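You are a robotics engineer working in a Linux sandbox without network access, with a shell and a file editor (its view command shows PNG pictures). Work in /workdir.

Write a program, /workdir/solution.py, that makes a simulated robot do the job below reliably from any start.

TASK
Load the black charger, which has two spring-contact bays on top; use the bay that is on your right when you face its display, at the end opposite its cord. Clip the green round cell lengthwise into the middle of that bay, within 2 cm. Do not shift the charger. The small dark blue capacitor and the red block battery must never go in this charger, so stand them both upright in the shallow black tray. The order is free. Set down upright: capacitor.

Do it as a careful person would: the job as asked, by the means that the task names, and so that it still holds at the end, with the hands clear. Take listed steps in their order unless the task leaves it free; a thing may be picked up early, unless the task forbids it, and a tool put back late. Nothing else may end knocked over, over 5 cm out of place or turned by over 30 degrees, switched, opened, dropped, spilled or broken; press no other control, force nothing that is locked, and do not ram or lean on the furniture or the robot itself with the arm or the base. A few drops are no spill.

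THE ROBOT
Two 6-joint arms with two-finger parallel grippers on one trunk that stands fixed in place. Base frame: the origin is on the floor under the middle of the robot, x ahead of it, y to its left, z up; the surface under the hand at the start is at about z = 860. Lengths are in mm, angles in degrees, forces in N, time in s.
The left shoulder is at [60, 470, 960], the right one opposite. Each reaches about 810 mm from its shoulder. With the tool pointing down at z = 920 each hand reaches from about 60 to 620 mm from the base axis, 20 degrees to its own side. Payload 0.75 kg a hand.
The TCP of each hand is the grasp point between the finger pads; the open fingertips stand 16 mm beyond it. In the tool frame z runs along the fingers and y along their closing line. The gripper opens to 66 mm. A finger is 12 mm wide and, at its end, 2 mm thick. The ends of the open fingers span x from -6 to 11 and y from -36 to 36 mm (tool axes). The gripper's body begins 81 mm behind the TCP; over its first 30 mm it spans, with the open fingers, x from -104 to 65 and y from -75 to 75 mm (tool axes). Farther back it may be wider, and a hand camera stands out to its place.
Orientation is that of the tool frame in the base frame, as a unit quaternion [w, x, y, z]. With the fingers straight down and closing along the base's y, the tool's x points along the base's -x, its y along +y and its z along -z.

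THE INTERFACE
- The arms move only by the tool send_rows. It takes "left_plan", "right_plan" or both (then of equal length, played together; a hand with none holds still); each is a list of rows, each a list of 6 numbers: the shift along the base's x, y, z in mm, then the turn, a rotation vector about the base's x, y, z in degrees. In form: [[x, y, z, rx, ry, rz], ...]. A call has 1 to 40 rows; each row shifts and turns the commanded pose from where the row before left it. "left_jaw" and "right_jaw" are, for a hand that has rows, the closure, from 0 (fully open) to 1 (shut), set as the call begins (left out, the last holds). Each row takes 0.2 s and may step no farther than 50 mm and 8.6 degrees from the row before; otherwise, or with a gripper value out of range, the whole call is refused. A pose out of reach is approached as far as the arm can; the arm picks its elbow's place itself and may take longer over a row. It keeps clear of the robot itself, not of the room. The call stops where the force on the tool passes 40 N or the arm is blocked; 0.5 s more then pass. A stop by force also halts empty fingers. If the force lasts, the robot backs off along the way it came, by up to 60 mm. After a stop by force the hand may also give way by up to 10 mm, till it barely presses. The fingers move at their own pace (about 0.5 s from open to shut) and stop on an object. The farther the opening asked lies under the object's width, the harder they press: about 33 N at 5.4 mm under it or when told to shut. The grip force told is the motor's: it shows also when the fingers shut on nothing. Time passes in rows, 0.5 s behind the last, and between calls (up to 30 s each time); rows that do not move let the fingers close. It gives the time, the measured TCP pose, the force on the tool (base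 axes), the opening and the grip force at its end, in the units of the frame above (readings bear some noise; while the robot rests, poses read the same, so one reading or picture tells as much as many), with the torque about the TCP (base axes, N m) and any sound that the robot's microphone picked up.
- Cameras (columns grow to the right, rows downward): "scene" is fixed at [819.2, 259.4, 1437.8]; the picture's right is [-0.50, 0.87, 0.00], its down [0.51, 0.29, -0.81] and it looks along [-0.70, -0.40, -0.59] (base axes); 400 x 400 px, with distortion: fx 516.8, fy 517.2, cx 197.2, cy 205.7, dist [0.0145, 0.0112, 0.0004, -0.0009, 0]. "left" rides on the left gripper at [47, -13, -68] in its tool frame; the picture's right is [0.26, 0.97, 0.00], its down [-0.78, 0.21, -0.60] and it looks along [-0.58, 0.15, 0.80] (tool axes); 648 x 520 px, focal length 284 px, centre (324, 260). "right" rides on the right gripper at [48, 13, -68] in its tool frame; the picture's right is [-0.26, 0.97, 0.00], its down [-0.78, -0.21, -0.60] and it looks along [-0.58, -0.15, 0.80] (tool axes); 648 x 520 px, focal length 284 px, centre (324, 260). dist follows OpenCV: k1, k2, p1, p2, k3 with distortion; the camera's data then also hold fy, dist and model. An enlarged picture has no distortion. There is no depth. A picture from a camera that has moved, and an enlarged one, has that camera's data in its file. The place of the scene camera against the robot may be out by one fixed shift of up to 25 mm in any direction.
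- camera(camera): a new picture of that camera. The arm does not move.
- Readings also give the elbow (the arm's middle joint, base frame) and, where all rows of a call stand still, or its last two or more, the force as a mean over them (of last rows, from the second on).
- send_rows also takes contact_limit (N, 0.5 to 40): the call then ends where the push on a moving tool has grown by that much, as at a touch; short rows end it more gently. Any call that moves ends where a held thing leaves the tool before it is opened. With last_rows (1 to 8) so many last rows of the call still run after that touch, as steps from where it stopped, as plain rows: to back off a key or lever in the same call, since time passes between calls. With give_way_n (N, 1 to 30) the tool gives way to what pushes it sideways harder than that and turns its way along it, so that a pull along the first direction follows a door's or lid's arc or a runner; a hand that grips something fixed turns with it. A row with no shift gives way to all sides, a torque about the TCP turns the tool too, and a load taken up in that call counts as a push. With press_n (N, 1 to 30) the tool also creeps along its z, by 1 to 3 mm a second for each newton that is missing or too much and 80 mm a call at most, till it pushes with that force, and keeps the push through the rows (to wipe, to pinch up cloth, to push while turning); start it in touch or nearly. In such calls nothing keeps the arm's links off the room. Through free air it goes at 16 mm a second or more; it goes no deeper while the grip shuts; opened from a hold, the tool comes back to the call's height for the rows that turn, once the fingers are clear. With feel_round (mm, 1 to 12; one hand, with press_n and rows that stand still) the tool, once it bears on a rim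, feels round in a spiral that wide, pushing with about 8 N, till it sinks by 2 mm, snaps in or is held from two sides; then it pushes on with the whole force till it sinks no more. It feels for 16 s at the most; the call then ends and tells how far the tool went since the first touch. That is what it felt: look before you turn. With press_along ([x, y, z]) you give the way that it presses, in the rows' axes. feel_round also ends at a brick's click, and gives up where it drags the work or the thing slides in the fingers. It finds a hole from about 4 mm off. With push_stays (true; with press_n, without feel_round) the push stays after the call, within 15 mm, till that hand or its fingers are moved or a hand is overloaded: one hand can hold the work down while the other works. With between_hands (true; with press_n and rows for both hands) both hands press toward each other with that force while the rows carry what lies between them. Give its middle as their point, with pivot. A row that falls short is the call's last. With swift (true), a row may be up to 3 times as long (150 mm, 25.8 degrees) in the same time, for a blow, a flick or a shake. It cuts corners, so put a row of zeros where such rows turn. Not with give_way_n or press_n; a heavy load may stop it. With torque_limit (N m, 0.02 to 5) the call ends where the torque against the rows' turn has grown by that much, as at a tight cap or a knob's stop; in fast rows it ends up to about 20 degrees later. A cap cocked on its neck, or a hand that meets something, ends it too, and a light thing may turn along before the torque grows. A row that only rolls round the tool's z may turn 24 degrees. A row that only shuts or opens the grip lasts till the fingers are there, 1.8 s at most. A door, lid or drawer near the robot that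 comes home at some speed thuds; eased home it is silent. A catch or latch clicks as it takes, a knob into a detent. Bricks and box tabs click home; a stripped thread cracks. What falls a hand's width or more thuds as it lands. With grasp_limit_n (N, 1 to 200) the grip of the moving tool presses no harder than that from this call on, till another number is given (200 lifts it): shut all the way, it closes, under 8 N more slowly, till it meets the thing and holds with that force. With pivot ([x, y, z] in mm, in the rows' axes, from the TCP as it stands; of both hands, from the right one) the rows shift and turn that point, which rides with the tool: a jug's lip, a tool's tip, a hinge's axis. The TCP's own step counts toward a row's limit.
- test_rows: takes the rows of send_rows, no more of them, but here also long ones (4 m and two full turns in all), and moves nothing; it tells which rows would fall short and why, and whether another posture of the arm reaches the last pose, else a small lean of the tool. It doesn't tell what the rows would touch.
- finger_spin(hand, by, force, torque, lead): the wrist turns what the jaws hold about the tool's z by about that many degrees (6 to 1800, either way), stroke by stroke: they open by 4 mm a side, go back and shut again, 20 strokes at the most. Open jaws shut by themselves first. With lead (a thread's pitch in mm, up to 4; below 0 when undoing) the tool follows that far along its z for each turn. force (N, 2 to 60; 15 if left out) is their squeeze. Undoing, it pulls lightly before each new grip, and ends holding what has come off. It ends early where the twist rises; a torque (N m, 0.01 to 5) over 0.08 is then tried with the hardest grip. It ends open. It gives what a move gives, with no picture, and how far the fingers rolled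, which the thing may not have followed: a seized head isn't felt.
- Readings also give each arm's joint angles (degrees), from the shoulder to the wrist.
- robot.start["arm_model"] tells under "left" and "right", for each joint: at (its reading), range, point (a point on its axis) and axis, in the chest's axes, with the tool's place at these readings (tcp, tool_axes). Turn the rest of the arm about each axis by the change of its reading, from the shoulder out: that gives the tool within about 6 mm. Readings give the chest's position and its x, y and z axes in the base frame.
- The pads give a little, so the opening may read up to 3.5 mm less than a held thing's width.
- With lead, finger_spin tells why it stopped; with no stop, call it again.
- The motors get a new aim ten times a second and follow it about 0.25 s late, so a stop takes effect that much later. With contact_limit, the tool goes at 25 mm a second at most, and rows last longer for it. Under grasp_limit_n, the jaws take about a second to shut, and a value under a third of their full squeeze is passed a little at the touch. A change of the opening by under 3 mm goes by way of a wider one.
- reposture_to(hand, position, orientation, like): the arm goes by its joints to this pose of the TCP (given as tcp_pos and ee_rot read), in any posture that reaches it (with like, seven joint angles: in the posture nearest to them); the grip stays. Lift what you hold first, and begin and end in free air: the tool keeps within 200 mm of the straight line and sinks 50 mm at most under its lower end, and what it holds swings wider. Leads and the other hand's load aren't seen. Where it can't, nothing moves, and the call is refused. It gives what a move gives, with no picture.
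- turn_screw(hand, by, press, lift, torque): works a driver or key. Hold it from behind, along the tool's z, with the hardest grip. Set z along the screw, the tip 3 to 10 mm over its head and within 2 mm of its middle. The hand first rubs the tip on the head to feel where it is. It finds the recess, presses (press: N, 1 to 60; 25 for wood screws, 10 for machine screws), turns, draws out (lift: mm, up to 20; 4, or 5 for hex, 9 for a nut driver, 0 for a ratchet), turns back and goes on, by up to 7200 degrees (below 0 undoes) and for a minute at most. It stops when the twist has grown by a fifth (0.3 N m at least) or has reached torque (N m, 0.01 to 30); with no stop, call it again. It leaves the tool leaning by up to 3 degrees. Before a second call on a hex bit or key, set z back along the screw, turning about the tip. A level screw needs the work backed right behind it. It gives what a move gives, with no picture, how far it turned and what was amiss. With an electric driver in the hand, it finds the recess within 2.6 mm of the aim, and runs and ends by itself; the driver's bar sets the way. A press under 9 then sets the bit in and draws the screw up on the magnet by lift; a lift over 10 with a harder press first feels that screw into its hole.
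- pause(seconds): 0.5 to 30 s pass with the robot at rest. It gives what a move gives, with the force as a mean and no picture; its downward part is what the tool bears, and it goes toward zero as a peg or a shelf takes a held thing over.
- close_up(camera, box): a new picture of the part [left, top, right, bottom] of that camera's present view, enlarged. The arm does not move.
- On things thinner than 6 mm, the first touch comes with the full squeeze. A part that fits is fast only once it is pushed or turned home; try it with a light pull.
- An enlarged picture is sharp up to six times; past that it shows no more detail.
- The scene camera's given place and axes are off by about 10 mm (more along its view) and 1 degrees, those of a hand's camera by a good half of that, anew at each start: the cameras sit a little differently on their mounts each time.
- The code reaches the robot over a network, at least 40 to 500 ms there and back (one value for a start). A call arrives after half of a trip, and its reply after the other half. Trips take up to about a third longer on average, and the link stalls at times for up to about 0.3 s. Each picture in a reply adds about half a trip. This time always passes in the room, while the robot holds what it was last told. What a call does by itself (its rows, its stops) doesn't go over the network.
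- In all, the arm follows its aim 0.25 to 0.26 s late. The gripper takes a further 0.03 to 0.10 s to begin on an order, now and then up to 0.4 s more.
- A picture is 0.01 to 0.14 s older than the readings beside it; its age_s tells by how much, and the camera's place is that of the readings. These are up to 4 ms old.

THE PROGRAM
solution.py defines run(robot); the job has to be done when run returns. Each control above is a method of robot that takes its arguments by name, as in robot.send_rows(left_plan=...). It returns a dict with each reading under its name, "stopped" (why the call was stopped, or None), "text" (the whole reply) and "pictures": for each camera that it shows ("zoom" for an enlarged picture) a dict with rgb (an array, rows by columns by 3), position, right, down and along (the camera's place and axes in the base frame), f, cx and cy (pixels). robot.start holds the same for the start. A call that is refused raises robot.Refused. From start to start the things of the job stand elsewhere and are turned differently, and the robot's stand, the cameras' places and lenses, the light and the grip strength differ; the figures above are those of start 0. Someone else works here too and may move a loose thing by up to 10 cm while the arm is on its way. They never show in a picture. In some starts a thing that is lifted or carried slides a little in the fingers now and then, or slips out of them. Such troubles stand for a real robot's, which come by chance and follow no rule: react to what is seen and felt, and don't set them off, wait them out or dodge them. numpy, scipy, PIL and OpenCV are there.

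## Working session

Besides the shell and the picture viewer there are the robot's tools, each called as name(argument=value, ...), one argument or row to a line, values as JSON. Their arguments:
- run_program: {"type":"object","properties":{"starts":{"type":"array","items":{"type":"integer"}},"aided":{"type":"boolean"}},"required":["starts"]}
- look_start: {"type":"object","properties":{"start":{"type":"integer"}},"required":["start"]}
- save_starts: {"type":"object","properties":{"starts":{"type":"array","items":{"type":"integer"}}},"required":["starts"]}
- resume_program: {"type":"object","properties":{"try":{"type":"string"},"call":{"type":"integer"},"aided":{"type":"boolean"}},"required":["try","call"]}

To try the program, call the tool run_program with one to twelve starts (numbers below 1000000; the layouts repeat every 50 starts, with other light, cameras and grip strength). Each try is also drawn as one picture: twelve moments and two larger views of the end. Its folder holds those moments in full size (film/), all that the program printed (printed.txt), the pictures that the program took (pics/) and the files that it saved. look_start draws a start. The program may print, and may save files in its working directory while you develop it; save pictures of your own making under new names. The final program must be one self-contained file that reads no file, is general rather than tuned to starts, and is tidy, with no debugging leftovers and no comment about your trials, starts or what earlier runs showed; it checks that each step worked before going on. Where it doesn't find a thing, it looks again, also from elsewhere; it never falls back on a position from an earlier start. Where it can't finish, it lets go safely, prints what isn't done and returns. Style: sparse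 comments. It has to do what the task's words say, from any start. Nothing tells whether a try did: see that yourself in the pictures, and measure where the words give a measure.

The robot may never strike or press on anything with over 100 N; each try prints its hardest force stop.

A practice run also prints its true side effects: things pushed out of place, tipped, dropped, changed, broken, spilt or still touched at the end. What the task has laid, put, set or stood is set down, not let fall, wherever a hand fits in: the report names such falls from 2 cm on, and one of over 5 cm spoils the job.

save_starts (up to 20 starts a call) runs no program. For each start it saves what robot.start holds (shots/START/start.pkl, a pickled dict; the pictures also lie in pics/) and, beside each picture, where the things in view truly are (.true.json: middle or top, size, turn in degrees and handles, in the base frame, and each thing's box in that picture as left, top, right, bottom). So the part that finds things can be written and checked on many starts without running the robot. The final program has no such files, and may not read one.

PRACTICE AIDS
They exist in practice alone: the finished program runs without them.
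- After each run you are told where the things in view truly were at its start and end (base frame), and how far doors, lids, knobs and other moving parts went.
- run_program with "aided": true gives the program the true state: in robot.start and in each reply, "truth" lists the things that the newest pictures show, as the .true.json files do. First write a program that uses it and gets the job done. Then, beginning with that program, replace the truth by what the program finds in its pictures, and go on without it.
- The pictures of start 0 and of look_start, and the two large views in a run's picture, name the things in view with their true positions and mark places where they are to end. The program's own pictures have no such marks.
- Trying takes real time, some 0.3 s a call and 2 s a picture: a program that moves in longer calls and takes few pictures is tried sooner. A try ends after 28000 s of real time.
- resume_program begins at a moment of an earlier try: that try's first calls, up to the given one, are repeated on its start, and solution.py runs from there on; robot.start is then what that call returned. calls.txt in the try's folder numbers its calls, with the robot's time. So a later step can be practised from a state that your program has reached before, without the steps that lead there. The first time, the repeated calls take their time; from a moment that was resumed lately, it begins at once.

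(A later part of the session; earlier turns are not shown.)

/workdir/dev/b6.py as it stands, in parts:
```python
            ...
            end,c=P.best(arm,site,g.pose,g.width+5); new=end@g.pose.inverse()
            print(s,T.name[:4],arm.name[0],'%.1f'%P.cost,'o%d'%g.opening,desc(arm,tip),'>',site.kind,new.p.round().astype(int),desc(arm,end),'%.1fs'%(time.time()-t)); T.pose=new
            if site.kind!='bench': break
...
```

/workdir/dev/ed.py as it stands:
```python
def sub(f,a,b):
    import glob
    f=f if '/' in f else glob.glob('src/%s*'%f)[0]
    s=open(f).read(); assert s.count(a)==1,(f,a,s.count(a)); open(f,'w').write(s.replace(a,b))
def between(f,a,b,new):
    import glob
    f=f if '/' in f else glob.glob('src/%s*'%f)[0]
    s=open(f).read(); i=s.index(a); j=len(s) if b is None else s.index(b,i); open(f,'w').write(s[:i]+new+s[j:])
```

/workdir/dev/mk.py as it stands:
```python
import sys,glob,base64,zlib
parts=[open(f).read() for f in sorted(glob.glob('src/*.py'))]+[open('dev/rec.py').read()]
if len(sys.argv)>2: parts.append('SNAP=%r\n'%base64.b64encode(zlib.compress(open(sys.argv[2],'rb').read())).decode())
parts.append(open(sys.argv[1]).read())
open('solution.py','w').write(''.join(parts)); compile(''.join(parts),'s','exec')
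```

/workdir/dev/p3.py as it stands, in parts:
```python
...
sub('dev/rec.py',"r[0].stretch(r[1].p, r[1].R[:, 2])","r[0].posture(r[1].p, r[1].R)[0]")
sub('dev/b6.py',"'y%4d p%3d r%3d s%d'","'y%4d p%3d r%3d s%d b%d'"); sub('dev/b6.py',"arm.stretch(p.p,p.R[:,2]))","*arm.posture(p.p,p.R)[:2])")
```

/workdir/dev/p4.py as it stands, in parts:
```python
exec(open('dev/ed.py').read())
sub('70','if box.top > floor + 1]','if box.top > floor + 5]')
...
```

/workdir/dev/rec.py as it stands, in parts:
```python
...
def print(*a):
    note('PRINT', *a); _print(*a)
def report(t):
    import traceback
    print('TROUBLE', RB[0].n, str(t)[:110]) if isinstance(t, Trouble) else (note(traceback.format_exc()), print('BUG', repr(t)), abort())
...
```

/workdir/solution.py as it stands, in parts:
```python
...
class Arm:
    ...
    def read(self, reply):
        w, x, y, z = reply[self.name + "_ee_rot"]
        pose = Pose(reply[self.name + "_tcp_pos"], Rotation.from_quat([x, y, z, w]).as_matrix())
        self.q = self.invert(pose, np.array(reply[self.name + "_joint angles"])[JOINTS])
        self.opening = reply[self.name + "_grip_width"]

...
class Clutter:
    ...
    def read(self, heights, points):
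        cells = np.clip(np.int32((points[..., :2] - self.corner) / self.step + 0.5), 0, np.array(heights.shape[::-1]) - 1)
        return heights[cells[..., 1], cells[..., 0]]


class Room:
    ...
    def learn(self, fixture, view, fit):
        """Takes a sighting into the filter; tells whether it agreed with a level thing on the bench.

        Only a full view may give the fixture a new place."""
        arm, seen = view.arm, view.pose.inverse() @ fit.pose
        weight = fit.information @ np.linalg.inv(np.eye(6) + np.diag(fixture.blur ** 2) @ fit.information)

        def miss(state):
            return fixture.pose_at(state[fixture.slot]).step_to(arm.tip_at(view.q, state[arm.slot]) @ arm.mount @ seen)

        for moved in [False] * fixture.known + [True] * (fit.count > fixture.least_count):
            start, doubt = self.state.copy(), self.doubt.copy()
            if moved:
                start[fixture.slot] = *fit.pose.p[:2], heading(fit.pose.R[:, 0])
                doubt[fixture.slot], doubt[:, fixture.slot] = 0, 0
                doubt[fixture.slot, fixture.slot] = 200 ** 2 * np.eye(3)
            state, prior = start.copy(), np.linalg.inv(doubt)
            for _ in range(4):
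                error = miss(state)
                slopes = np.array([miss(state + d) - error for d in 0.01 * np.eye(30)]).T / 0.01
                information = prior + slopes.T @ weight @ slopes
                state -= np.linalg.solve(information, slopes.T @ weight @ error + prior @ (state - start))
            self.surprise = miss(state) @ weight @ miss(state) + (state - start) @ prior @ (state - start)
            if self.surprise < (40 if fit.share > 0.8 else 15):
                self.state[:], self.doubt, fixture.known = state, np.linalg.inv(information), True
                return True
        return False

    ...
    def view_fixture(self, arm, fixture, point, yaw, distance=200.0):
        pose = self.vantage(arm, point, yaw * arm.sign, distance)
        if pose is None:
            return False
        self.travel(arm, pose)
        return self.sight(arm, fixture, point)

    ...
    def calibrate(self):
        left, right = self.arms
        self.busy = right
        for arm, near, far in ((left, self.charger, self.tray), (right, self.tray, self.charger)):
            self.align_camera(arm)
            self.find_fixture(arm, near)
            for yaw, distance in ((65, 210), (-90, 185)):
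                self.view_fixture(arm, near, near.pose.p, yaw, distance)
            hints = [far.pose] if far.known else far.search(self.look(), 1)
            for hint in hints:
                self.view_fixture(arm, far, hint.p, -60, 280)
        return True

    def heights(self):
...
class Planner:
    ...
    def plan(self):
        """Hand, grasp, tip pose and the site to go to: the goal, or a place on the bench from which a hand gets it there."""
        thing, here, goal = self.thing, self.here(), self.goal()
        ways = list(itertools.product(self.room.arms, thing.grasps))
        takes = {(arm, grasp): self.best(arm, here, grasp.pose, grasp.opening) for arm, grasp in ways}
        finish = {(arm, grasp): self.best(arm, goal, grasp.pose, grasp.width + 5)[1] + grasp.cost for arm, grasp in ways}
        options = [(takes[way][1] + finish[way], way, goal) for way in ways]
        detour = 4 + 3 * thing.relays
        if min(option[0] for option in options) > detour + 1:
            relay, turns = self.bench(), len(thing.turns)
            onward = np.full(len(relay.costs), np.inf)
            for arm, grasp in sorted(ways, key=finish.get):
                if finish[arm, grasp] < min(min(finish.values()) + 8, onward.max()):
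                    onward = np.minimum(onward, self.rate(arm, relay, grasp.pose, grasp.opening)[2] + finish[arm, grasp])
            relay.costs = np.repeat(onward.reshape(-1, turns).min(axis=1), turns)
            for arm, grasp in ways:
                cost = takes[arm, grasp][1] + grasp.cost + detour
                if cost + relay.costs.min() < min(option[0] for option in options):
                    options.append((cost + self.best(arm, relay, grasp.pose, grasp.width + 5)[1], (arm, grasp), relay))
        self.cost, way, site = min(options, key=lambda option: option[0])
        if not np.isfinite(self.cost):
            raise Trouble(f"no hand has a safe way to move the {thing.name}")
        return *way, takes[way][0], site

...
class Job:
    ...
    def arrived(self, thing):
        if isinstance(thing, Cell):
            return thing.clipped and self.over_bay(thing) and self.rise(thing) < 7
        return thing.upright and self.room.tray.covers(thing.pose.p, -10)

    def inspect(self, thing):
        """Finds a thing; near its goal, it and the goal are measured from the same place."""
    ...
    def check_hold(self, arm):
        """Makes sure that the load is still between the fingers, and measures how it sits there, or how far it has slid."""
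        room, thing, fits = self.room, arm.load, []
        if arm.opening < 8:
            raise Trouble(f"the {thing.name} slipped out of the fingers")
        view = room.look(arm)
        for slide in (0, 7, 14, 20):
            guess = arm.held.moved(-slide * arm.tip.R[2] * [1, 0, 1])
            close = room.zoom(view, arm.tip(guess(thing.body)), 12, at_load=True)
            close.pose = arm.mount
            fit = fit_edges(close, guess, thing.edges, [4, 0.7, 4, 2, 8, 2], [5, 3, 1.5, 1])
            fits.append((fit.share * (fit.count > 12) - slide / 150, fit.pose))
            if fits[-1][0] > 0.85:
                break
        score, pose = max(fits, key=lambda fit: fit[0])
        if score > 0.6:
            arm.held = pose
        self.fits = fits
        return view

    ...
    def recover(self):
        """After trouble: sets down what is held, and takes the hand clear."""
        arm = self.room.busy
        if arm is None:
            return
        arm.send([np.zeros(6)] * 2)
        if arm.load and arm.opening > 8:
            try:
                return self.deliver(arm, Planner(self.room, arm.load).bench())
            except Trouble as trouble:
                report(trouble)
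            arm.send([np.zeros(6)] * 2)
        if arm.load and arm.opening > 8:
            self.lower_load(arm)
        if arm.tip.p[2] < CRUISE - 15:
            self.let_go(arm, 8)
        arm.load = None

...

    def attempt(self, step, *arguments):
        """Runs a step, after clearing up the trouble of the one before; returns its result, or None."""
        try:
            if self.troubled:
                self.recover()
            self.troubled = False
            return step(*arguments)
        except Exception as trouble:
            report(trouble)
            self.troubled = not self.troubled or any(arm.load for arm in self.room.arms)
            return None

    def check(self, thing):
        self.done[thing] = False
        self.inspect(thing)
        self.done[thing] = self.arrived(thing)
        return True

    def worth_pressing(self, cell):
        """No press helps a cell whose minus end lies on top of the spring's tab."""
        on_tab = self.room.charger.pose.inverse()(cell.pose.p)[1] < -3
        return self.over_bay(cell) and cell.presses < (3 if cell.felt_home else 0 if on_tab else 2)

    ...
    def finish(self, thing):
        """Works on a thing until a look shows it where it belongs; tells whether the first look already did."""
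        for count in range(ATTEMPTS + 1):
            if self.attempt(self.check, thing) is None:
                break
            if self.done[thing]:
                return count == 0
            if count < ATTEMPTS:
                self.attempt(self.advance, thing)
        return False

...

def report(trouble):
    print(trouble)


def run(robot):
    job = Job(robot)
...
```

```bash
cd /workdir; python3 - <<'E'
exec(open('dev/ed.py').read())
sub('70','self.cost, way, site = min(options, key=lambda option: option[0])\n        if not np.isfinite(self.cost):','cost, way, site = min(options, key=lambda option: option[0])\n        if not np.isfinite(cost):')
sub('60','self.surprise = miss','surprise = miss')
sub('60','if self.surprise <','if surprise <')
sub('60','''                self.view_fixture(arm, far, hint.p, -60, 280)
        return True
''','''                self.view_fixture(arm, far, hint.p, -60, 280)
''')
sub('80','        self.fits = fits\n','')
sub('80','''            except Trouble as trouble:
                report(trouble)''','''            except Trouble as trouble:
                print(trouble)''')
between('80','    def attempt(self, step, *arguments):','    def worth_pressing','''    def attempt(self, step, *arguments):
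        """Clears up any earlier trouble, then runs a step; tells whether that went through."""
        try:
            if self.troubled:
                self.recover()
            self.troubled = False
            step(*arguments)
            return True
        except Exception as trouble:
            print(trouble)
            # A failed recovery is repeated only while something is still held.
            self.troubled = not self.troubled or any(arm.load for arm in self.room.arms)
            return False

    def check(self, thing):
        self.done[thing] = False
        self.inspect(thing)
        self.done[thing] = self.arrived(thing)

''')
sub('80','if self.attempt(self.check, thing) is None:','if not self.attempt(self.check, thing):')
sub('80','''def report(trouble):
    print(trouble)


''','')
s=open('dev/mk.py').read()
s=s.replace("+[open('dev/rec.py').read()]","""
src=''.join(parts)
for a,b in (('print(trouble)','report(trouble)'),('surprise = miss','surprise = self.surprise = miss'),('        if not np.isfinite(cost):','        self.cost = cost\\n        if not np.isfinite(cost):'),('        score, pose = max(fits','        self.fits = fits\\n        score, pose = max(fits')):
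    assert a in src,a
    src=src.replace(a,b)
parts=[src,open('dev/rec.py').read()]""")
open('dev/mk.py','w').write(s)
s=open('dev/b6.py').read().replace("'%.1f'%P.cost,",""); open('dev/b6.py','w').write(s)
E
python3 dev/mk.py dev/none.py; python3 -m pyflakes solution.py 2>/dev/null | head; cat src/*.py | awk 'length>130' | wc -l; cat src/*.py | awk '{print length}' | sort -n | tail -3
```

```text
10
137
137
139
```

run_program(
  starts=[1003,2009,3015,4021,5022,6023,7024,8026,9028,10014,11029,12030],
  aided=true,
)

```text
start 1003: the program ran to its end; ended at 406 s after 236 calls; force stops 0; side effects: none; picture: runs/030_start1003/film.png
truly, at the start (base frame, mm): rechargeable cell middle [330.0, -194.0, 867.0], turned 0.0 degrees; right charger bay top [498.0, 0.0, 896.0], turned 0.0 degrees; capacitor middle [407.0, 81.0, 875.0], turned -173.0 degrees; antistatic tray top [430.0, -250.0, 863.0], turned 0.0 degrees; block battery middle [330.0, 209.0, 884.0], turned 96.0 degrees; antistatic tray middle [430.0, -250.0, 871.0], turned 0.0 degrees; cell charger middle [480.0, 0.0, 883.0], turned 0.0 degrees; cell charger cord middle [501.0, 152.0, 878.0]; cell charger plug middle [490.0, 250.0, 881.0], turned 0.0 degrees; antistatic brush middle [540.0, 170.0, 868.0], turned 0.0 degrees; cleaning cloth middle [368.0, 318.0, 861.0]; supply lead plug middle [588.0, -50.0, 863.0], turned -90.0 degrees; blue audio board middle [585.0, 232.0, 865.0], turned -98.0 degrees; four-port controller board middle [626.0, -374.0, 882.0], turned -90.0 degrees; supply lead middle [666.0, 49.0, 863.0]; fan push switch middle [680.0, -341.0, 903.0], slid to -0.0 (shut 0.0, open 3.0)
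truly, at the end (base frame, mm): rechargeable cell middle [492.0, -4.0, 903.0], turned -1.0 degrees; right charger bay top [494.0, -5.0, 896.0], turned -1.0 degrees; capacitor middle [461.0, -248.0, 879.0], turned -101.0 degrees; antistatic tray top [431.0, -249.0, 863.0], turned 0.0 degrees; block battery middle [401.0, -248.0, 888.0], turned 106.0 degrees; cleaning cloth middle [368.0, 318.0, 861.0]; antistatic tray middle [431.0, -249.0, 871.0], turned 0.0 degrees; cell charger plug middle [490.0, 249.0, 881.0], turned -2.0 degrees; lab beaker middle [575.0, 390.0, 907.0], turned -90.0 degrees; jug of flux cleaner middle [555.0, 500.0, 923.0], turned 0.0 degrees; cell charger cord middle [499.0, 149.0, 877.0]; four-port controller board middle [626.0, -374.0, 882.0], turned -90.0 degrees; antistatic brush middle [538.0, 167.0, 868.0], turned 0.0 degrees; blue audio board middle [585.0, 232.0, 865.0], turned -98.0 degrees; left contact spring middle [458.0, -29.0, 903.0], slid to -0.0 (shut 0.0, open 3.0); card loader board middle [640.0, -513.0, 882.0], turned -88.0 degrees
truly, parts that move: fan push switch slides from 0 (shut) to 3 (open) mm: -0 at the start, -0 to -0 on the way, -0 at the end; ultrasonic bath power switch turns from -12 (shut) to 12 (open) degrees: -12 at the start, -12 to -12 on the way, -12 at the end; left contact spring slides from 0 (shut) to 3 (open) mm: -0 at the start, -0 to -0 on the way, -0 at the end; right contact spring slides from 0 (shut) to 3 (open) mm: -0 at the start, -0 to 1.4 on the way, 1.2 at the end; disc hub turns from 0 (shut) to 360 (open) degrees: -0 at the start, -0 to -0 on the way, -0 at the end; voltage dial turns from 0 (shut) to 240 (open) degrees: 0 at the start, 0 to 0 on the way, 0 at the end; fan rotor turns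 from 0 (shut) to 360 (open) degrees: 0 at the start, 0 to 0 on the way, 0 at the end; output button slides from 0 (shut) to 2 (open) mm: -0 at the start, -0 to -0 on the way, -0 at the end
Done: the battery in the tray
Done: the capacitor in the tray
Done: the cell in the charger

start 2009: the program ran to its end; ended at 337 s after 270 calls; force stops 0; side effects: none; picture: runs/030_start2009/film.png
truly, at the start (base frame, mm): rechargeable cell middle [392.0, -119.0, 867.0], turned 0.0 degrees; right charger bay top [498.0, 0.0, 896.0], turned 0.0 degrees; capacitor middle [459.0, 125.0, 875.0], turned -2.0 degrees; antistatic tray top [430.0, -250.0, 863.0], turned 0.0 degrees; block battery middle [422.0, 214.0, 884.0], turned -89.0 degrees; antistatic tray middle [430.0, -250.0, 871.0], turned 0.0 degrees; cell charger middle [480.0, 0.0, 883.0], turned 0.0 degrees; cell charger cord middle [501.0, 152.0, 878.0]; cell charger plug middle [490.0, 250.0, 881.0], turned 0.0 degrees; cleaning cloth middle [368.0, 318.0, 861.0]; antistatic brush middle [540.0, 170.0, 868.0], turned 0.0 degrees; supply lead plug middle [588.0, -50.0, 863.0], turned -90.0 degrees; blue audio board middle [585.0, 232.0, 865.0], turned -98.0 degrees; four-port controller board middle [626.0, -374.0, 882.0], turned -90.0 degrees; supply lead middle [666.0, 49.0, 863.0]
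truly, at the end (base frame, mm): rechargeable cell middle [497.0, 1.0, 903.0], turned 0.0 degrees; right charger bay top [498.0, 0.0, 896.0], turned 0.0 degrees; capacitor middle [461.0, -250.0, 879.0], turned 4.0 degrees; antistatic tray top [430.0, -250.0, 863.0], turned 0.0 degrees; block battery middle [399.0, -249.0, 888.0], turned -89.0 degrees; cleaning cloth middle [368.0, 318.0, 861.0]; antistatic tray middle [430.0, -250.0, 871.0], turned 0.0 degrees; cell charger plug middle [490.0, 250.0, 881.0], turned 0.0 degrees; cell charger cord middle [501.0, 152.0, 878.0]; four-port controller board middle [626.0, -374.0, 882.0], turned -90.0 degrees; antistatic brush middle [540.0, 170.0, 868.0], turned 0.0 degrees; blue audio board middle [585.0, 232.0, 865.0], turned -98.0 degrees; left contact spring middle [463.0, -25.0, 903.0], slid to -0.0 (shut 0.0, open 3.0); card loader board middle [640.0, -513.0, 882.0], turned -88.0 degrees
truly, parts that move: fan push switch slides from 0 (shut) to 3 (open) mm: -0 at the start, -0 to -0 on the way, -0 at the end; ultrasonic bath power switch turns from -12 (shut) to 12 (open) degrees: -12 at the start, -12 to -12 on the way, -12 at the end; left contact spring slides from 0 (shut) to 3 (open) mm: -0 at the start, -0 to -0 on the way, -0 at the end; right contact spring slides from 0 (shut) to 3 (open) mm: -0 at the start, -0 to 1.2 on the way, 1.2 at the end; disc hub turns from 0 (shut) to 360 (open) degrees: -0 at the start, -0 to -0 on the way, -0 at the end; fan rotor turns from 0 (shut) to 360 (open) degrees: 0 at the start, 0 to 0 on the way, 0 at the end; voltage dial turns from 0 (shut) to 240 (open) degrees: 0 at the start, 0 to 0 on the way, 0 at the end; reset lever turns from 0 (shut) to 22 (open) degrees: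 -0 at the start, -0 to -0 on the way, -0 at the end
Done: the battery in the tray
Done: the capacitor in the tray
Done: the cell in the charger

start 3015: the program ran to its end; ended at 440 s after 270 calls; force stops 0; side effects: none; picture: runs/030_start3015/film.png
truly, at the start (base frame, mm): rechargeable cell middle [321.0, -70.0, 867.0], turned 0.0 degrees; right charger bay top [498.0, 0.0, 896.0], turned 0.0 degrees; capacitor middle [429.0, 101.0, 875.0], turned 2.0 degrees; antistatic tray top [430.0, -250.0, 863.0], turned 0.0 degrees; block battery middle [339.0, 179.0, 884.0], turned -104.0 degrees; antistatic tray middle [430.0, -250.0, 871.0], turned 0.0 degrees; cell charger middle [480.0, 0.0, 883.0], turned 0.0 degrees; cell charger cord middle [501.0, 152.0, 878.0]; cell charger plug middle [490.0, 250.0, 881.0], turned 0.0 degrees; cleaning cloth middle [368.0, 318.0, 861.0]; antistatic brush middle [540.0, 170.0, 868.0], turned 0.0 degrees; supply lead plug middle [588.0, -50.0, 863.0], turned -90.0 degrees; four-port controller board middle [626.0, -374.0, 882.0], turned -90.0 degrees; fan push switch middle [680.0, -341.0, 903.0], slid to -0.0 (shut 0.0, open 3.0); blue audio board middle [585.0, 232.0, 865.0], turned -98.0 degrees; printed fan bracket middle [700.0, -351.0, 890.0], turned -94.0 degrees
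truly, at the end (base frame, mm): rechargeable cell middle [494.0, 3.0, 903.0], turned 0.0 degrees; right charger bay top [493.0, 2.0, 896.0], turned 0.0 degrees; capacitor middle [464.0, -250.0, 879.0], turned 1.0 degrees; antistatic tray top [430.0, -250.0, 863.0], turned 0.0 degrees; block battery middle [400.0, -249.0, 888.0], turned -90.0 degrees; cleaning cloth middle [368.0, 318.0, 861.0]; antistatic tray middle [430.0, -250.0, 871.0], turned 0.0 degrees; cell charger plug middle [490.0, 250.0, 881.0], turned 0.0 degrees; cell charger cord middle [500.0, 153.0, 878.0]; four-port controller board middle [626.0, -374.0, 882.0], turned -90.0 degrees; antistatic brush middle [540.0, 171.0, 868.0], turned -1.0 degrees; left contact spring middle [458.0, -23.0, 903.0], slid to -0.0 (shut 0.0, open 3.0); card loader board middle [640.0, -513.0, 882.0], turned -88.0 degrees
truly, parts that move: fan push switch slides from 0 (shut) to 3 (open) mm: -0 at the start, -0 to -0 on the way, -0 at the end; bath start button slides from 0 (shut) to 2 (open) mm: -0 at the start, -0 to -0 on the way, -0 at the end; ultrasonic bath power switch turns from -12 (shut) to 12 (open) degrees: -12 at the start, -12 to -12 on the way, -12 at the end; voltage dial turns from 0 (shut) to 240 (open) degrees: 0 at the start, 0 to 0 on the way, 0 at the end; left contact spring slides from 0 (shut) to 3 (open) mm: -0 at the start, -0 to -0 on the way, -0 at the end; right contact spring slides from 0 (shut) to 3 (open) mm: -0 at the start, -0 to 1.2 on the way, 1.1 at the end; disc hub turns from 0 (shut) to 360 (open) degrees: -0 at the start, -0 to -0 on the way, -0 at the end; fan rotor turns from 0 (shut) to 360 (open) degrees: 0 at the start, 0 to 0 on the way, 0 at the end
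Done: the battery in the tray
Done: the capacitor in the tray
Done: the cell in the charger

start 4021: the program ran to its end; ended at 288 s after 229 calls; force stops 0; side effects: none; picture: runs/030_start4021/film.png
truly, at the start (base frame, mm): rechargeable cell middle [309.0, -126.0, 867.0], turned 0.0 degrees; right charger bay top [448.0, 0.0, 896.0], turned 0.0 degrees; capacitor middle [315.0, 98.0, 875.0], turned -95.0 degrees; antistatic tray top [380.0, -250.0, 863.0], turned 0.0 degrees; block battery middle [397.0, 154.0, 884.0], turned -73.0 degrees; antistatic tray middle [380.0, -250.0, 871.0], turned 0.0 degrees; left contact spring middle [413.0, -25.0, 903.0], slid to -0.0 (shut 0.0, open 3.0); cell charger middle [430.0, 0.0, 883.0], turned 0.0 degrees; right contact spring middle [448.0, -25.0, 903.0], slid to -0.0 (shut 0.0, open 3.0); cell charger cord middle [451.0, 152.0, 878.0]; cell charger plug middle [440.0, 250.0, 881.0], turned 0.0 degrees; antistatic brush middle [490.0, 170.0, 868.0], turned 0.0 degrees; cleaning cloth middle [318.0, 318.0, 861.0]; four-port controller board middle [576.0, -374.0, 882.0], turned -90.0 degrees; fan push switch middle [630.0, -341.0, 903.0], slid to -0.0 (shut 0.0, open 3.0); supply lead plug middle [538.0, -50.0, 863.0], turned -90.0 degrees
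truly, at the end (base frame, mm): rechargeable cell middle [447.0, 0.0, 903.0], turned 0.0 degrees; right charger bay top [448.0, 0.0, 896.0], turned 0.0 degrees; capacitor middle [411.0, -250.0, 879.0], turned -9.0 degrees; antistatic tray top [380.0, -250.0, 863.0], turned 0.0 degrees; block battery middle [349.0, -251.0, 888.0], turned -90.0 degrees; cleaning cloth middle [318.0, 318.0, 861.0]; antistatic tray middle [380.0, -250.0, 871.0], turned 0.0 degrees; cell charger plug middle [440.0, 250.0, 881.0], turned 0.0 degrees; lab beaker middle [525.0, 390.0, 907.0], turned -90.0 degrees; jug of flux cleaner middle [506.0, 500.0, 923.0], turned 0.0 degrees; cell charger cord middle [451.0, 152.0, 878.0]; four-port controller board middle [576.0, -374.0, 882.0], turned -90.0 degrees; antistatic brush middle [490.0, 170.0, 868.0], turned 0.0 degrees; blue audio board middle [535.0, 232.0, 865.0], turned -98.0 degrees; card loader board middle [590.0, -513.0, 882.0], turned -88.0 degrees; fan push switch middle [630.0, -341.0, 903.0], slid to -0.0 (shut 0.0, open 3.0)
truly, parts that move: left contact spring slides from 0 (shut) to 3 (open) mm: -0 at the start, -0 to -0 on the way, -0 at the end; right contact spring slides from 0 (shut) to 3 (open) mm: -0 at the start, -0 to 1.7 on the way, 1.1 at the end; fan push switch slides from 0 (shut) to 3 (open) mm: -0 at the start, -0 to -0 on the way, -0 at the end; bath start button slides from 0 (shut) to 2 (open) mm: -0 at the start, -0 to -0 on the way, -0 at the end; ultrasonic bath power switch turns from -12 (shut) to 12 (open) degrees: -12 at the start, -12 to -12 on the way, -12 at the end; disc hub turns from 0 (shut) to 360 (open) degrees: -0 at the start, -0 to -0 on the way, -0 at the end; reset lever turns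 from 0 (shut) to 22 (open) degrees: -0 at the start, -0 to -0 on the way, -0 at the end; voltage dial turns from 0 (shut) to 240 (open) degrees: 0 at the start, 0 to 0 on the way, 0 at the end
Done: the battery in the tray
Done: the capacitor in the tray
Done: the cell in the charger

start 5022: the program ran to its end; ended at 422 s after 265 calls; force stops 1, the hardest at 40 N; side effects: none; picture: runs/030_start5022/film.png
truly, at the start (base frame, mm): rechargeable cell middle [363.0, -39.0, 867.0], turned 0.0 degrees; right charger bay top [448.0, 0.0, 896.0], turned 0.0 degrees; capacitor middle [419.0, 94.0, 875.0], turned 10.0 degrees; antistatic tray top [380.0, -250.0, 863.0], turned 0.0 degrees; block battery middle [390.0, 184.0, 884.0], turned -94.0 degrees; antistatic tray middle [380.0, -250.0, 871.0], turned 0.0 degrees; cell charger middle [430.0, 0.0, 883.0], turned 0.0 degrees; cell charger cord middle [451.0, 152.0, 878.0]; cell charger plug middle [440.0, 250.0, 881.0], turned 0.0 degrees; supply lead plug middle [538.0, -50.0, 863.0], turned -90.0 degrees; antistatic brush middle [490.0, 170.0, 868.0], turned 0.0 degrees; cleaning cloth middle [318.0, 318.0, 861.0]; blue audio board middle [535.0, 232.0, 865.0], turned -98.0 degrees; four-port controller board middle [576.0, -374.0, 882.0], turned -90.0 degrees; fan push switch middle [630.0, -341.0, 903.0], slid to -0.0 (shut 0.0, open 3.0); supply lead middle [616.0, 49.0, 863.0]
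truly, at the end (base frame, mm): rechargeable cell middle [449.0, 2.0, 903.0], turned -2.0 degrees; right charger bay top [449.0, 1.0, 896.0], turned -2.0 degrees; capacitor middle [428.0, -249.0, 879.0], turned -119.0 degrees; antistatic tray top [380.0, -250.0, 863.0], turned 0.0 degrees; block battery middle [352.0, -249.0, 888.0], turned -89.0 degrees; cleaning cloth middle [318.0, 318.0, 861.0]; antistatic tray middle [380.0, -250.0, 871.0], turned 0.0 degrees; cell charger cord middle [453.0, 154.0, 878.0]; four-port controller board middle [576.0, -374.0, 882.0], turned -90.0 degrees; antistatic brush middle [491.0, 172.0, 868.0], turned -1.0 degrees; card loader board middle [590.0, -513.0, 882.0], turned -88.0 degrees; fan push switch middle [630.0, -341.0, 903.0], slid to -0.0 (shut 0.0, open 3.0); disc hub middle [620.0, -503.0, 919.0], turned to -0.0 degrees (shut 0.0, open 360.0); left contact spring middle [413.0, -23.0, 903.0], slid to -0.0 (shut 0.0, open 3.0); silicone soldering mat middle [614.0, -447.0, 864.0], turned -89.0 degrees; printed fan bracket middle [650.0, -351.0, 890.0], turned -94.0 degrees
truly, parts that move: fan push switch slides from 0 (shut) to 3 (open) mm: -0 at the start, -0 to -0 on the way, -0 at the end; bath start button slides from 0 (shut) to 2 (open) mm: -0 at the start, -0 to -0 on the way, -0 at the end; ultrasonic bath power switch turns from -12 (shut) to 12 (open) degrees: -12 at the start, -12 to -12 on the way, -12 at the end; voltage dial turns from 0 (shut) to 240 (open) degrees: 0 at the start, 0 to 0 on the way, 0 at the end; left contact spring slides from 0 (shut) to 3 (open) mm: -0 at the start, -0 to -0 on the way, -0 at the end; right contact spring slides from 0 (shut) to 3 (open) mm: -0 at the start,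 -0 to 1.6 on the way, 1.1 at the end; disc hub turns from 0 (shut) to 360 (open) degrees: -0 at the start, -0 to -0 on the way, -0 at the end; fan rotor turns from 0 (shut) to 360 (open) degrees: 0 at the start, 0 to 0 on the way, 0 at the end
Done: the battery in the tray
Done: the capacitor in the tray
Done: the cell in the charger

start 6023: the program ran to its end; ended at 357 s after 274 calls; force stops 0; side effects: none; picture: runs/030_start6023/film.png
truly, at the start (base frame, mm): rechargeable cell middle [298.0, -113.0, 867.0], turned 0.0 degrees; right charger bay top [448.0, 0.0, 896.0], turned 0.0 degrees; capacitor middle [346.0, 60.0, 875.0], turned -9.0 degrees; antistatic tray top [380.0, -250.0, 863.0], turned 0.0 degrees; block battery middle [330.0, 216.0, 884.0], turned 103.0 degrees; antistatic tray middle [380.0, -250.0, 871.0], turned 0.0 degrees; left contact spring middle [413.0, -25.0, 903.0], slid to -0.0 (shut 0.0, open 3.0); cell charger middle [430.0, 0.0, 883.0], turned 0.0 degrees; cell charger cord middle [451.0, 152.0, 878.0]; right contact spring middle [448.0, -25.0, 903.0], slid to -0.0 (shut 0.0, open 3.0); cell charger plug middle [440.0, 250.0, 881.0], turned 0.0 degrees; cleaning cloth middle [318.0, 318.0, 861.0]; antistatic brush middle [490.0, 170.0, 868.0], turned 0.0 degrees; four-port controller board middle [576.0, -374.0, 882.0], turned -90.0 degrees; supply lead plug middle [538.0, -50.0, 863.0], turned -90.0 degrees; fan push switch middle [630.0, -341.0, 903.0], slid to -0.0 (shut 0.0, open 3.0)
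truly, at the end (base frame, mm): rechargeable cell middle [447.0, 1.0, 903.0], turned 1.0 degrees; right charger bay top [448.0, 0.0, 896.0], turned 0.0 degrees; capacitor middle [410.0, -248.0, 879.0], turned 15.0 degrees; antistatic tray top [380.0, -250.0, 863.0], turned 0.0 degrees; block battery middle [350.0, -250.0, 888.0], turned 91.0 degrees; cleaning cloth middle [318.0, 318.0, 861.0]; antistatic tray middle [380.0, -250.0, 871.0], turned 0.0 degrees; cell charger plug middle [440.0, 250.0, 881.0], turned 0.0 degrees; lab beaker middle [525.0, 390.0, 907.0], turned -90.0 degrees; jug of flux cleaner middle [505.0, 500.0, 923.0], turned 0.0 degrees; cell charger cord middle [451.0, 152.0, 878.0]; four-port controller board middle [576.0, -374.0, 882.0], turned -90.0 degrees; antistatic brush middle [490.0, 170.0, 868.0], turned 0.0 degrees; blue audio board middle [535.0, 232.0, 865.0], turned -98.0 degrees; card loader board middle [590.0, -513.0, 882.0], turned -88.0 degrees; fan push switch middle [630.0, -341.0, 903.0], slid to -0.0 (shut 0.0, open 3.0)
truly, parts that move: left contact spring slides from 0 (shut) to 3 (open) mm: -0 at the start, -0 to -0 on the way, -0 at the end; right contact spring slides from 0 (shut) to 3 (open) mm: -0 at the start, -0 to 1.1 on the way, 1.1 at the end; fan push switch slides from 0 (shut) to 3 (open) mm: -0 at the start, -0 to -0 on the way, -0 at the end; ultrasonic bath power switch turns from -12 (shut) to 12 (open) degrees: -12 at the start, -12 to -12 on the way, -12 at the end; disc hub turns from 0 (shut) to 360 (open) degrees: -0 at the start, -0 to -0 on the way, -0 at the end; fan rotor turns from 0 (shut) to 360 (open) degrees: 0 at the start, 0 to 0 on the way, 0 at the end; bath start button slides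 from 0 (shut) to 2 (open) mm: -0 at the start, -0 to -0 on the way, -0 at the end; reset lever turns from 0 (shut) to 22 (open) degrees: -0 at the start, -0 to -0 on the way, -0 at the end
TROUBLE 115 no hand has a safe way to move the capacitor
TROUBLE 118 no hand has a safe way to move the capacitor
TROUBLE 121 no hand has a safe way to move the capacitor
TROUBLE 124 no hand has a safe way to move the capacitor
TROUBLE 127 no hand has a safe way to move the capacitor
Done: the battery in the tray
Done: the capacitor in the tray
Done: the cell in the charger

start 7024: the program ran to its end; ended at 381 s after 278 calls; force stops 0; side effects: none; picture: runs/030_start7024/film.png
truly, at the start (base frame, mm): rechargeable cell middle [311.0, 73.0, 867.0], turned 0.0 degrees; right charger bay top [448.0, 100.0, 896.0], turned 0.0 degrees; capacitor middle [420.0, 209.0, 875.0], turned 143.0 degrees; antistatic tray top [380.0, -150.0, 863.0], turned 0.0 degrees; block battery middle [298.0, 304.0, 884.0], turned -21.0 degrees; cell charger cord middle [452.0, 253.0, 877.0]; cell charger plug middle [440.0, 350.0, 881.0], turned 0.0 degrees; antistatic brush middle [490.0, 270.0, 868.0], turned 0.0 degrees; left contact spring middle [413.0, 75.0, 903.0], slid to -0.0 (shut 0.0, open 3.0); antistatic tray middle [380.0, -150.0, 871.0], turned 0.0 degrees; cell charger middle [430.0, 100.0, 883.0], turned 0.0 degrees; right contact spring middle [448.0, 75.0, 903.0], slid to -0.0 (shut 0.0, open 3.0); blue audio board middle [535.0, 332.0, 865.0], turned -98.0 degrees; cleaning cloth middle [318.0, 418.0, 861.0]; supply lead plug middle [538.0, 50.0, 863.0], turned -90.0 degrees; supply lead middle [616.0, 149.0, 863.0]
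truly, at the end (base frame, mm): rechargeable cell middle [448.0, 101.0, 903.0], turned 0.0 degrees; right charger bay top [448.0, 101.0, 896.0], turned 0.0 degrees; capacitor middle [411.0, -148.0, 879.0], turned 146.0 degrees; antistatic tray top [380.0, -150.0, 863.0], turned 0.0 degrees; block battery middle [347.0, -149.0, 888.0], turned 0.0 degrees; cleaning cloth middle [318.0, 418.0, 861.0]; cell charger plug middle [440.0, 350.0, 881.0], turned 0.0 degrees; cell charger cord middle [452.0, 253.0, 877.0]; antistatic brush middle [490.0, 270.0, 868.0], turned 0.0 degrees; antistatic tray middle [380.0, -150.0, 871.0], turned 0.0 degrees; lab beaker middle [525.0, 490.0, 907.0], turned -90.0 degrees; blue audio board middle [535.0, 332.0, 865.0], turned -98.0 degrees; cell charger middle [430.0, 100.0, 883.0], turned 0.0 degrees; left contact spring middle [413.0, 75.0, 903.0], slid to -0.0 (shut 0.0, open 3.0); four-port controller board middle [576.0, -274.0, 882.0], turned -90.0 degrees; card loader board middle [590.0, -413.0, 882.0], turned -88.0 degrees
truly, parts that move: left contact spring slides from 0 (shut) to 3 (open) mm: -0 at the start, -0 to -0 on the way, -0 at the end; right contact spring slides from 0 (shut) to 3 (open) mm: -0 at the start, -0 to 1.1 on the way, 1.1 at the end; ultrasonic bath power switch turns from -12 (shut) to 12 (open) degrees: -12 at the start, -12 to -12 on the way, -12 at the end; voltage dial turns from 0 (shut) to 240 (open) degrees: 0 at the start, 0 to 0 on the way, 0 at the end; disc hub turns from 0 (shut) to 360 (open) degrees: -0 at the start, -0 to -0 on the way, -0 at the end; fan push switch slides from 0 (shut) to 3 (open) mm: -0 at the start, -0 to -0 on the way, -0 at the end; reset lever turns from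 0 (shut) to 22 (open) degrees: -0 at the start, -0 to -0 on the way, -0 at the end
Done: the battery in the tray
Done: the capacitor in the tray
Done: the cell in the charger

start 8026: the program ran to its end; ended at 341 s after 286 calls; force stops 0; side effects: none; picture: runs/030_start8026/film.png
truly, at the start (base frame, mm): rechargeable cell middle [335.0, 50.0, 867.0], turned 0.0 degrees; right charger bay top [448.0, 50.0, 896.0], turned 0.0 degrees; capacitor middle [438.0, 179.0, 875.0], turned 53.0 degrees; antistatic tray top [380.0, -200.0, 863.0], turned 0.0 degrees; block battery middle [328.0, 202.0, 884.0], turned -153.0 degrees; antistatic tray middle [380.0, -200.0, 871.0], turned 0.0 degrees; cell charger middle [430.0, 50.0, 883.0], turned 0.0 degrees; cell charger cord middle [457.0, 203.0, 877.0]; supply lead plug middle [538.0, 0.0, 863.0], turned -90.0 degrees; cell charger plug middle [440.0, 300.0, 881.0], turned 0.0 degrees; antistatic brush middle [490.0, 220.0, 868.0], turned 0.0 degrees; cleaning cloth middle [318.0, 368.0, 861.0]; four-port controller board middle [576.0, -324.0, 882.0], turned -90.0 degrees; fan push switch middle [630.0, -291.0, 903.0], slid to -0.0 (shut 0.0, open 3.0); blue audio board middle [535.0, 282.0, 865.0], turned -98.0 degrees; printed fan bracket middle [650.0, -301.0, 890.0], turned -94.0 degrees
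truly, at the end (base frame, mm): rechargeable cell middle [448.0, 50.0, 903.0], turned 0.0 degrees; right charger bay top [448.0, 50.0, 896.0], turned 0.0 degrees; capacitor middle [428.0, -200.0, 879.0], turned 59.0 degrees; antistatic tray top [380.0, -200.0, 863.0], turned 0.0 degrees; block battery middle [350.0, -200.0, 888.0], turned -180.0 degrees; cleaning cloth middle [318.0, 368.0, 861.0]; cell charger plug middle [440.0, 300.0, 881.0], turned 0.0 degrees; antistatic tray middle [380.0, -200.0, 871.0], turned 0.0 degrees; lab beaker middle [525.0, 440.0, 907.0], turned -90.0 degrees; cell charger cord middle [457.0, 203.0, 877.0]; antistatic brush middle [490.0, 220.0, 868.0], turned 0.0 degrees; four-port controller board middle [576.0, -324.0, 882.0], turned -90.0 degrees; card loader board middle [590.0, -463.0, 882.0], turned -88.0 degrees; disc hub middle [620.0, -453.0, 919.0], turned to -0.0 degrees (shut 0.0, open 360.0); ultrasonic bath power switch middle [617.0, 374.0, 891.0], turned to -12.0 degrees (shut -12.0, open 12.0); bath start button middle [620.0, 422.0, 892.0], slid to -0.0 (shut 0.0, open 2.0)
truly, parts that move: fan push switch slides from 0 (shut) to 3 (open) mm: -0 at the start, -0 to -0 on the way, -0 at the end; ultrasonic bath power switch turns from -12 (shut) to 12 (open) degrees: -12 at the start, -12 to -12 on the way, -12 at the end; left contact spring slides from 0 (shut) to 3 (open) mm: -0 at the start, -0 to -0 on the way, -0 at the end; right contact spring slides from 0 (shut) to 3 (open) mm: -0 at the start, -0 to 1.1 on the way, 1.1 at the end; disc hub turns from 0 (shut) to 360 (open) degrees: -0 at the start, -0 to -0 on the way, -0 at the end; bath start button slides from 0 (shut) to 2 (open) mm: -0 at the start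, -0 to -0 on the way, -0 at the end; reset lever turns from 0 (shut) to 22 (open) degrees: -0 at the start, -0 to -0 on the way, -0 at the end; voltage dial turns from 0 (shut) to 240 (open) degrees: 0 at the start, 0 to 0 on the way, 0 at the end
TROUBLE 69 the left hand was stopped: stopped in row 10 (left hand): the held thing left the tool; the commanded pose is 
Done: the battery in the tray
Done: the capacitor in the tray
Done: the cell in the charger

start 9028: the program ran to its end; ended at 372 s after 234 calls; force stops 0; side effects: none; picture: runs/030_start9028/film.png
truly, at the start (base frame, mm): rechargeable cell middle [318.0, -61.0, 867.0], turned 0.0 degrees; right charger bay top [448.0, 0.0, 896.0], turned 0.0 degrees; capacitor middle [279.0, 123.0, 875.0], turned 4.0 degrees; antistatic tray top [380.0, -250.0, 863.0], turned 0.0 degrees; block battery middle [392.0, 167.0, 884.0], turned 13.0 degrees; antistatic tray middle [380.0, -250.0, 871.0], turned 0.0 degrees; left contact spring middle [413.0, -25.0, 903.0], slid to -0.0 (shut 0.0, open 3.0); cell charger cord middle [451.0, 152.0, 878.0]; cell charger middle [430.0, 0.0, 883.0], turned 0.0 degrees; cell charger plug middle [440.0, 250.0, 881.0], turned 0.0 degrees; antistatic brush middle [490.0, 170.0, 868.0], turned 0.0 degrees; cleaning cloth middle [318.0, 318.0, 861.0]; supply lead plug middle [538.0, -50.0, 863.0], turned -90.0 degrees; blue audio board middle [535.0, 232.0, 865.0], turned -98.0 degrees; four-port controller board middle [576.0, -374.0, 882.0], turned -90.0 degrees; fan push switch middle [630.0, -341.0, 903.0], slid to -0.0 (shut 0.0, open 3.0)
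truly, at the end (base frame, mm): rechargeable cell middle [446.0, 1.0, 903.0], turned 0.0 degrees; right charger bay top [447.0, 0.0, 896.0], turned 0.0 degrees; capacitor middle [411.0, -248.0, 879.0], turned 35.0 degrees; antistatic tray top [380.0, -250.0, 863.0], turned 0.0 degrees; block battery middle [348.0, -250.0, 888.0], turned -1.0 degrees; cleaning cloth middle [318.0, 318.0, 861.0]; antistatic tray middle [380.0, -250.0, 871.0], turned 0.0 degrees; cell charger plug middle [440.0, 250.0, 881.0], turned 0.0 degrees; lab beaker middle [525.0, 390.0, 907.0], turned -90.0 degrees; cell charger cord middle [451.0, 152.0, 878.0]; antistatic brush middle [490.0, 170.0, 868.0], turned 0.0 degrees; four-port controller board middle [576.0, -374.0, 882.0], turned -90.0 degrees; blue audio board middle [535.0, 232.0, 865.0], turned -98.0 degrees; card loader board middle [590.0, -513.0, 882.0], turned -88.0 degrees; fan push switch middle [630.0, -341.0, 903.0], slid to -0.0 (shut 0.0, open 3.0); disc hub middle [620.0, -503.0, 919.0], turned to -0.0 degrees (shut 0.0, open 360.0)
truly, parts that move: left contact spring slides from 0 (shut) to 3 (open) mm: -0 at the start, -0 to -0 on the way, -0 at the end; fan push switch slides from 0 (shut) to 3 (open) mm: -0 at the start, -0 to -0 on the way, -0 at the end; bath start button slides from 0 (shut) to 2 (open) mm: -0 at the start, -0 to -0 on the way, -0 at the end; ultrasonic bath power switch turns from -12 (shut) to 12 (open) degrees: -12 at the start, -12 to -12 on the way, -12 at the end; disc hub turns from 0 (shut) to 360 (open) degrees: -0 at the start, -0 to -0 on the way, -0 at the end; right contact spring slides from 0 (shut) to 3 (open) mm: -0 at the start, -0 to 1.3 on the way, 1.1 at the end; fan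 rotor turns from 0 (shut) to 360 (open) degrees: 0 at the start, 0 to 0 on the way, 0 at the end; reset lever turns from 0 (shut) to 22 (open) degrees: -0 at the start, -0 to -0 on the way, -0 at the end
Done: the battery in the tray
Done: the capacitor in the tray
Done: the cell in the charger

start 10014: the program ran to its end; ended at 391 s after 276 calls; force stops 0; side effects: none; picture: runs/030_start10014/film.png
truly, at the start (base frame, mm): rechargeable cell middle [364.0, 63.0, 867.0], turned 0.0 degrees; right charger bay top [448.0, 50.0, 896.0], turned 0.0 degrees; capacitor middle [243.0, 108.0, 875.0], turned -45.0 degrees; antistatic tray top [380.0, -200.0, 863.0], turned 0.0 degrees; block battery middle [257.0, 210.0, 884.0], turned 106.0 degrees; antistatic tray middle [380.0, -200.0, 871.0], turned 0.0 degrees; cell charger middle [430.0, 50.0, 883.0], turned 0.0 degrees; cell charger cord middle [451.0, 202.0, 878.0]; cell charger plug middle [440.0, 300.0, 881.0], turned 0.0 degrees; antistatic brush middle [490.0, 220.0, 868.0], turned 0.0 degrees; cleaning cloth middle [318.0, 368.0, 861.0]; blue audio board middle [535.0, 282.0, 865.0], turned -98.0 degrees; supply lead plug middle [538.0, 0.0, 863.0], turned -90.0 degrees; four-port controller board middle [576.0, -324.0, 882.0], turned -90.0 degrees; supply lead middle [616.0, 99.0, 863.0]; fan push switch middle [630.0, -291.0, 903.0], slid to -0.0 (shut 0.0, open 3.0)
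truly, at the end (base frame, mm): rechargeable cell middle [448.0, 51.0, 903.0], turned 0.0 degrees; right charger bay top [448.0, 51.0, 896.0], turned 0.0 degrees; capacitor middle [413.0, -200.0, 879.0], turned -151.0 degrees; antistatic tray top [381.0, -199.0, 863.0], turned 0.0 degrees; block battery middle [349.0, -197.0, 888.0], turned 91.0 degrees; cleaning cloth middle [318.0, 368.0, 861.0]; cell charger plug middle [440.0, 300.0, 881.0], turned 0.0 degrees; antistatic tray middle [381.0, -199.0, 871.0], turned 0.0 degrees; lab beaker middle [525.0, 440.0, 907.0], turned -90.0 degrees; cell charger cord middle [451.0, 203.0, 878.0]; antistatic brush middle [490.0, 220.0, 868.0], turned 0.0 degrees; four-port controller board middle [576.0, -324.0, 882.0], turned -90.0 degrees; blue audio board middle [535.0, 282.0, 865.0], turned -98.0 degrees; card loader board middle [590.0, -463.0, 882.0], turned -88.0 degrees; disc hub middle [620.0, -453.0, 919.0], turned to -0.0 degrees (shut 0.0, open 360.0); fan push switch middle [630.0, -291.0, 903.0], slid to -0.0 (shut 0.0, open 3.0)
truly, parts that move: fan push switch slides from 0 (shut) to 3 (open) mm: -0 at the start, -0 to -0 on the way, -0 at the end; ultrasonic bath power switch turns from -12 (shut) to 12 (open) degrees: -12 at the start, -12 to -12 on the way, -12 at the end; left contact spring slides from 0 (shut) to 3 (open) mm: -0 at the start, -0 to -0 on the way, -0 at the end; right contact spring slides from 0 (shut) to 3 (open) mm: -0 at the start, -0 to 1.2 on the way, 1.2 at the end; disc hub turns from 0 (shut) to 360 (open) degrees: -0 at the start, -0 to -0 on the way, -0 at the end; reset lever turns from 0 (shut) to 22 (open) degrees: -0 at the start, -0 to -0 on the way, -0 at the end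; voltage dial turns from 0 (shut) to 240 (open) degrees: 0 at the start, 0 to 0 on the way, 0 at the end
TROUBLE 91 the right hand was stopped: stopped in row 10 (right hand): the held thing left the tool; the commanded pose i
Done: the battery in the tray
Done: the capacitor in the tray
Done: the cell in the charger

start 11029: the program ran to its end; ended at 360 s after 267 calls; force stops 0; side effects: none; picture: runs/030_start11029/film.png
truly, at the start (base frame, mm): rechargeable cell middle [409.0, -27.0, 867.0], turned 0.0 degrees; right charger bay top [498.0, 0.0, 896.0], turned 0.0 degrees; capacitor middle [444.0, 92.0, 875.0], turned 164.0 degrees; antistatic tray top [430.0, -250.0, 863.0], turned 0.0 degrees; block battery middle [403.0, 224.0, 884.0], turned 179.0 degrees; antistatic tray middle [430.0, -250.0, 871.0], turned 0.0 degrees; cell charger middle [480.0, 0.0, 883.0], turned 0.0 degrees; cell charger cord middle [501.0, 152.0, 878.0]; cell charger plug middle [490.0, 250.0, 881.0], turned 0.0 degrees; cleaning cloth middle [368.0, 318.0, 861.0]; supply lead plug middle [588.0, -50.0, 863.0], turned -90.0 degrees; antistatic brush middle [540.0, 170.0, 868.0], turned 0.0 degrees; blue audio board middle [585.0, 232.0, 865.0], turned -98.0 degrees; four-port controller board middle [626.0, -374.0, 882.0], turned -90.0 degrees; fan push switch middle [680.0, -341.0, 903.0], slid to -0.0 (shut 0.0, open 3.0); supply lead middle [666.0, 49.0, 863.0]
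truly, at the end (base frame, mm): rechargeable cell middle [497.0, 0.0, 903.0], turned 0.0 degrees; right charger bay top [498.0, 0.0, 896.0], turned 0.0 degrees; capacitor middle [476.0, -249.0, 879.0], turned 147.0 degrees; antistatic tray top [430.0, -250.0, 863.0], turned 0.0 degrees; block battery middle [398.0, -251.0, 888.0], turned 180.0 degrees; cleaning cloth middle [368.0, 318.0, 861.0]; antistatic tray middle [430.0, -250.0, 871.0], turned 0.0 degrees; cell charger plug middle [490.0, 250.0, 881.0], turned 0.0 degrees; cell charger cord middle [501.0, 152.0, 878.0]; antistatic brush middle [540.0, 170.0, 868.0], turned 0.0 degrees; four-port controller board middle [626.0, -374.0, 882.0], turned -90.0 degrees; blue audio board middle [585.0, 232.0, 865.0], turned -98.0 degrees; left contact spring middle [463.0, -25.0, 903.0], slid to -0.0 (shut 0.0, open 3.0)
truly, parts that move: fan push switch slides from 0 (shut) to 3 (open) mm: -0 at the start, -0 to -0 on the way, -0 at the end; bath start button slides from 0 (shut) to 2 (open) mm: -0 at the start, -0 to -0 on the way, -0 at the end; ultrasonic bath power switch turns from -12 (shut) to 12 (open) degrees: -12 at the start, -12 to -12 on the way, -12 at the end; left contact spring slides from 0 (shut) to 3 (open) mm: -0 at the start, -0 to -0 on the way, -0 at the end; right contact spring slides from 0 (shut) to 3 (open) mm: -0 at the start, -0 to 1.2 on the way, 1.2 at the end; disc hub turns from 0 (shut) to 360 (open) degrees: -0 at the start, -0 to -0 on the way, -0 at the end; reset lever turns from 0 (shut) to 22 (open) degrees: -0 at the start, -0 to -0 on the way, -0 at the end; bench supply power switch turns from -12 (shut) to 12 (open) degrees: -12 at the start, -12 to -12 on the way,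 -12 at the end
Done: the battery in the tray
Done: the capacitor in the tray
Done: the cell in the charger

start 12030: the program ran to its end; ended at 374 s after 242 calls; force stops 0; side effects: none; picture: runs/030_start12030/film.png
truly, at the start (base frame, mm): rechargeable cell middle [279.0, 2.0, 867.0], turned 0.0 degrees; right charger bay top [448.0, 100.0, 896.0], turned 0.0 degrees; capacitor middle [426.0, 187.0, 875.0], turned -172.0 degrees; antistatic tray top [380.0, -150.0, 863.0], turned 0.0 degrees; block battery middle [361.0, 291.0, 884.0], turned 86.0 degrees; antistatic tray middle [380.0, -150.0, 871.0], turned 0.0 degrees; cell charger middle [430.0, 100.0, 883.0], turned 0.0 degrees; cell charger cord middle [455.0, 253.0, 877.0]; cell charger plug middle [440.0, 350.0, 881.0], turned 0.0 degrees; antistatic brush middle [490.0, 270.0, 868.0], turned 0.0 degrees; cleaning cloth middle [318.0, 418.0, 861.0]; supply lead plug middle [538.0, 50.0, 863.0], turned -90.0 degrees; blue audio board middle [535.0, 332.0, 865.0], turned -98.0 degrees; supply lead middle [616.0, 149.0, 863.0]; four-port controller board middle [576.0, -274.0, 882.0], turned -90.0 degrees; lab beaker middle [525.0, 490.0, 907.0], turned -90.0 degrees
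truly, at the end (base frame, mm): rechargeable cell middle [446.0, 100.0, 903.0], turned 1.0 degrees; right charger bay top [447.0, 100.0, 896.0], turned 0.0 degrees; capacitor middle [424.0, -149.0, 879.0], turned 136.0 degrees; antistatic tray top [380.0, -150.0, 863.0], turned 0.0 degrees; block battery middle [348.0, -151.0, 888.0], turned 121.0 degrees; cleaning cloth middle [318.0, 418.0, 861.0]; cell charger plug middle [440.0, 350.0, 881.0], turned 0.0 degrees; cell charger cord middle [455.0, 253.0, 877.0]; antistatic brush middle [490.0, 270.0, 868.0], turned 0.0 degrees; antistatic tray middle [380.0, -150.0, 871.0], turned 0.0 degrees; cell charger middle [430.0, 100.0, 883.0], turned 0.0 degrees; left contact spring middle [412.0, 75.0, 903.0], slid to -0.0 (shut 0.0, open 3.0); four-port controller board middle [576.0, -274.0, 882.0], turned -90.0 degrees; card loader board middle [590.0, -413.0, 882.0], turned -88.0 degrees; right contact spring middle [447.0, 73.0, 903.0], slid to 1.2 (shut 0.0, open 3.0); ultrasonic bath power switch middle [617.0, 424.0, 891.0], turned to -12.0 degrees (shut -12.0, open 12.0)
truly, parts that move: left contact spring slides from 0 (shut) to 3 (open) mm: -0 at the start, -0 to -0 on the way, -0 at the end; right contact spring slides from 0 (shut) to 3 (open) mm: -0 at the start, -0 to 1.3 on the way, 1.2 at the end; voltage dial turns from 0 (shut) to 240 (open) degrees: 0 at the start, 0 to 0 on the way, 0 at the end; disc hub turns from 0 (shut) to 360 (open) degrees: -0 at the start, -0 to -0 on the way, -0 at the end; fan push switch slides from 0 (shut) to 3 (open) mm: -0 at the start, -0 to -0 on the way, -0 at the end; reset lever turns from 0 (shut) to 22 (open) degrees: -0 at the start, -0 to -0 on the way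, -0 at the end; output button slides from 0 (shut) to 2 (open) mm: -0 at the start, -0 to -0 on the way, -0 at the end; bath start button slides from 0 (shut) to 2 (open) mm: -0 at the start, -0 to -0 on the way, -0 at the end
Done: the battery in the tray
Done: the capacitor in the tray
Done: the cell in the charger
```

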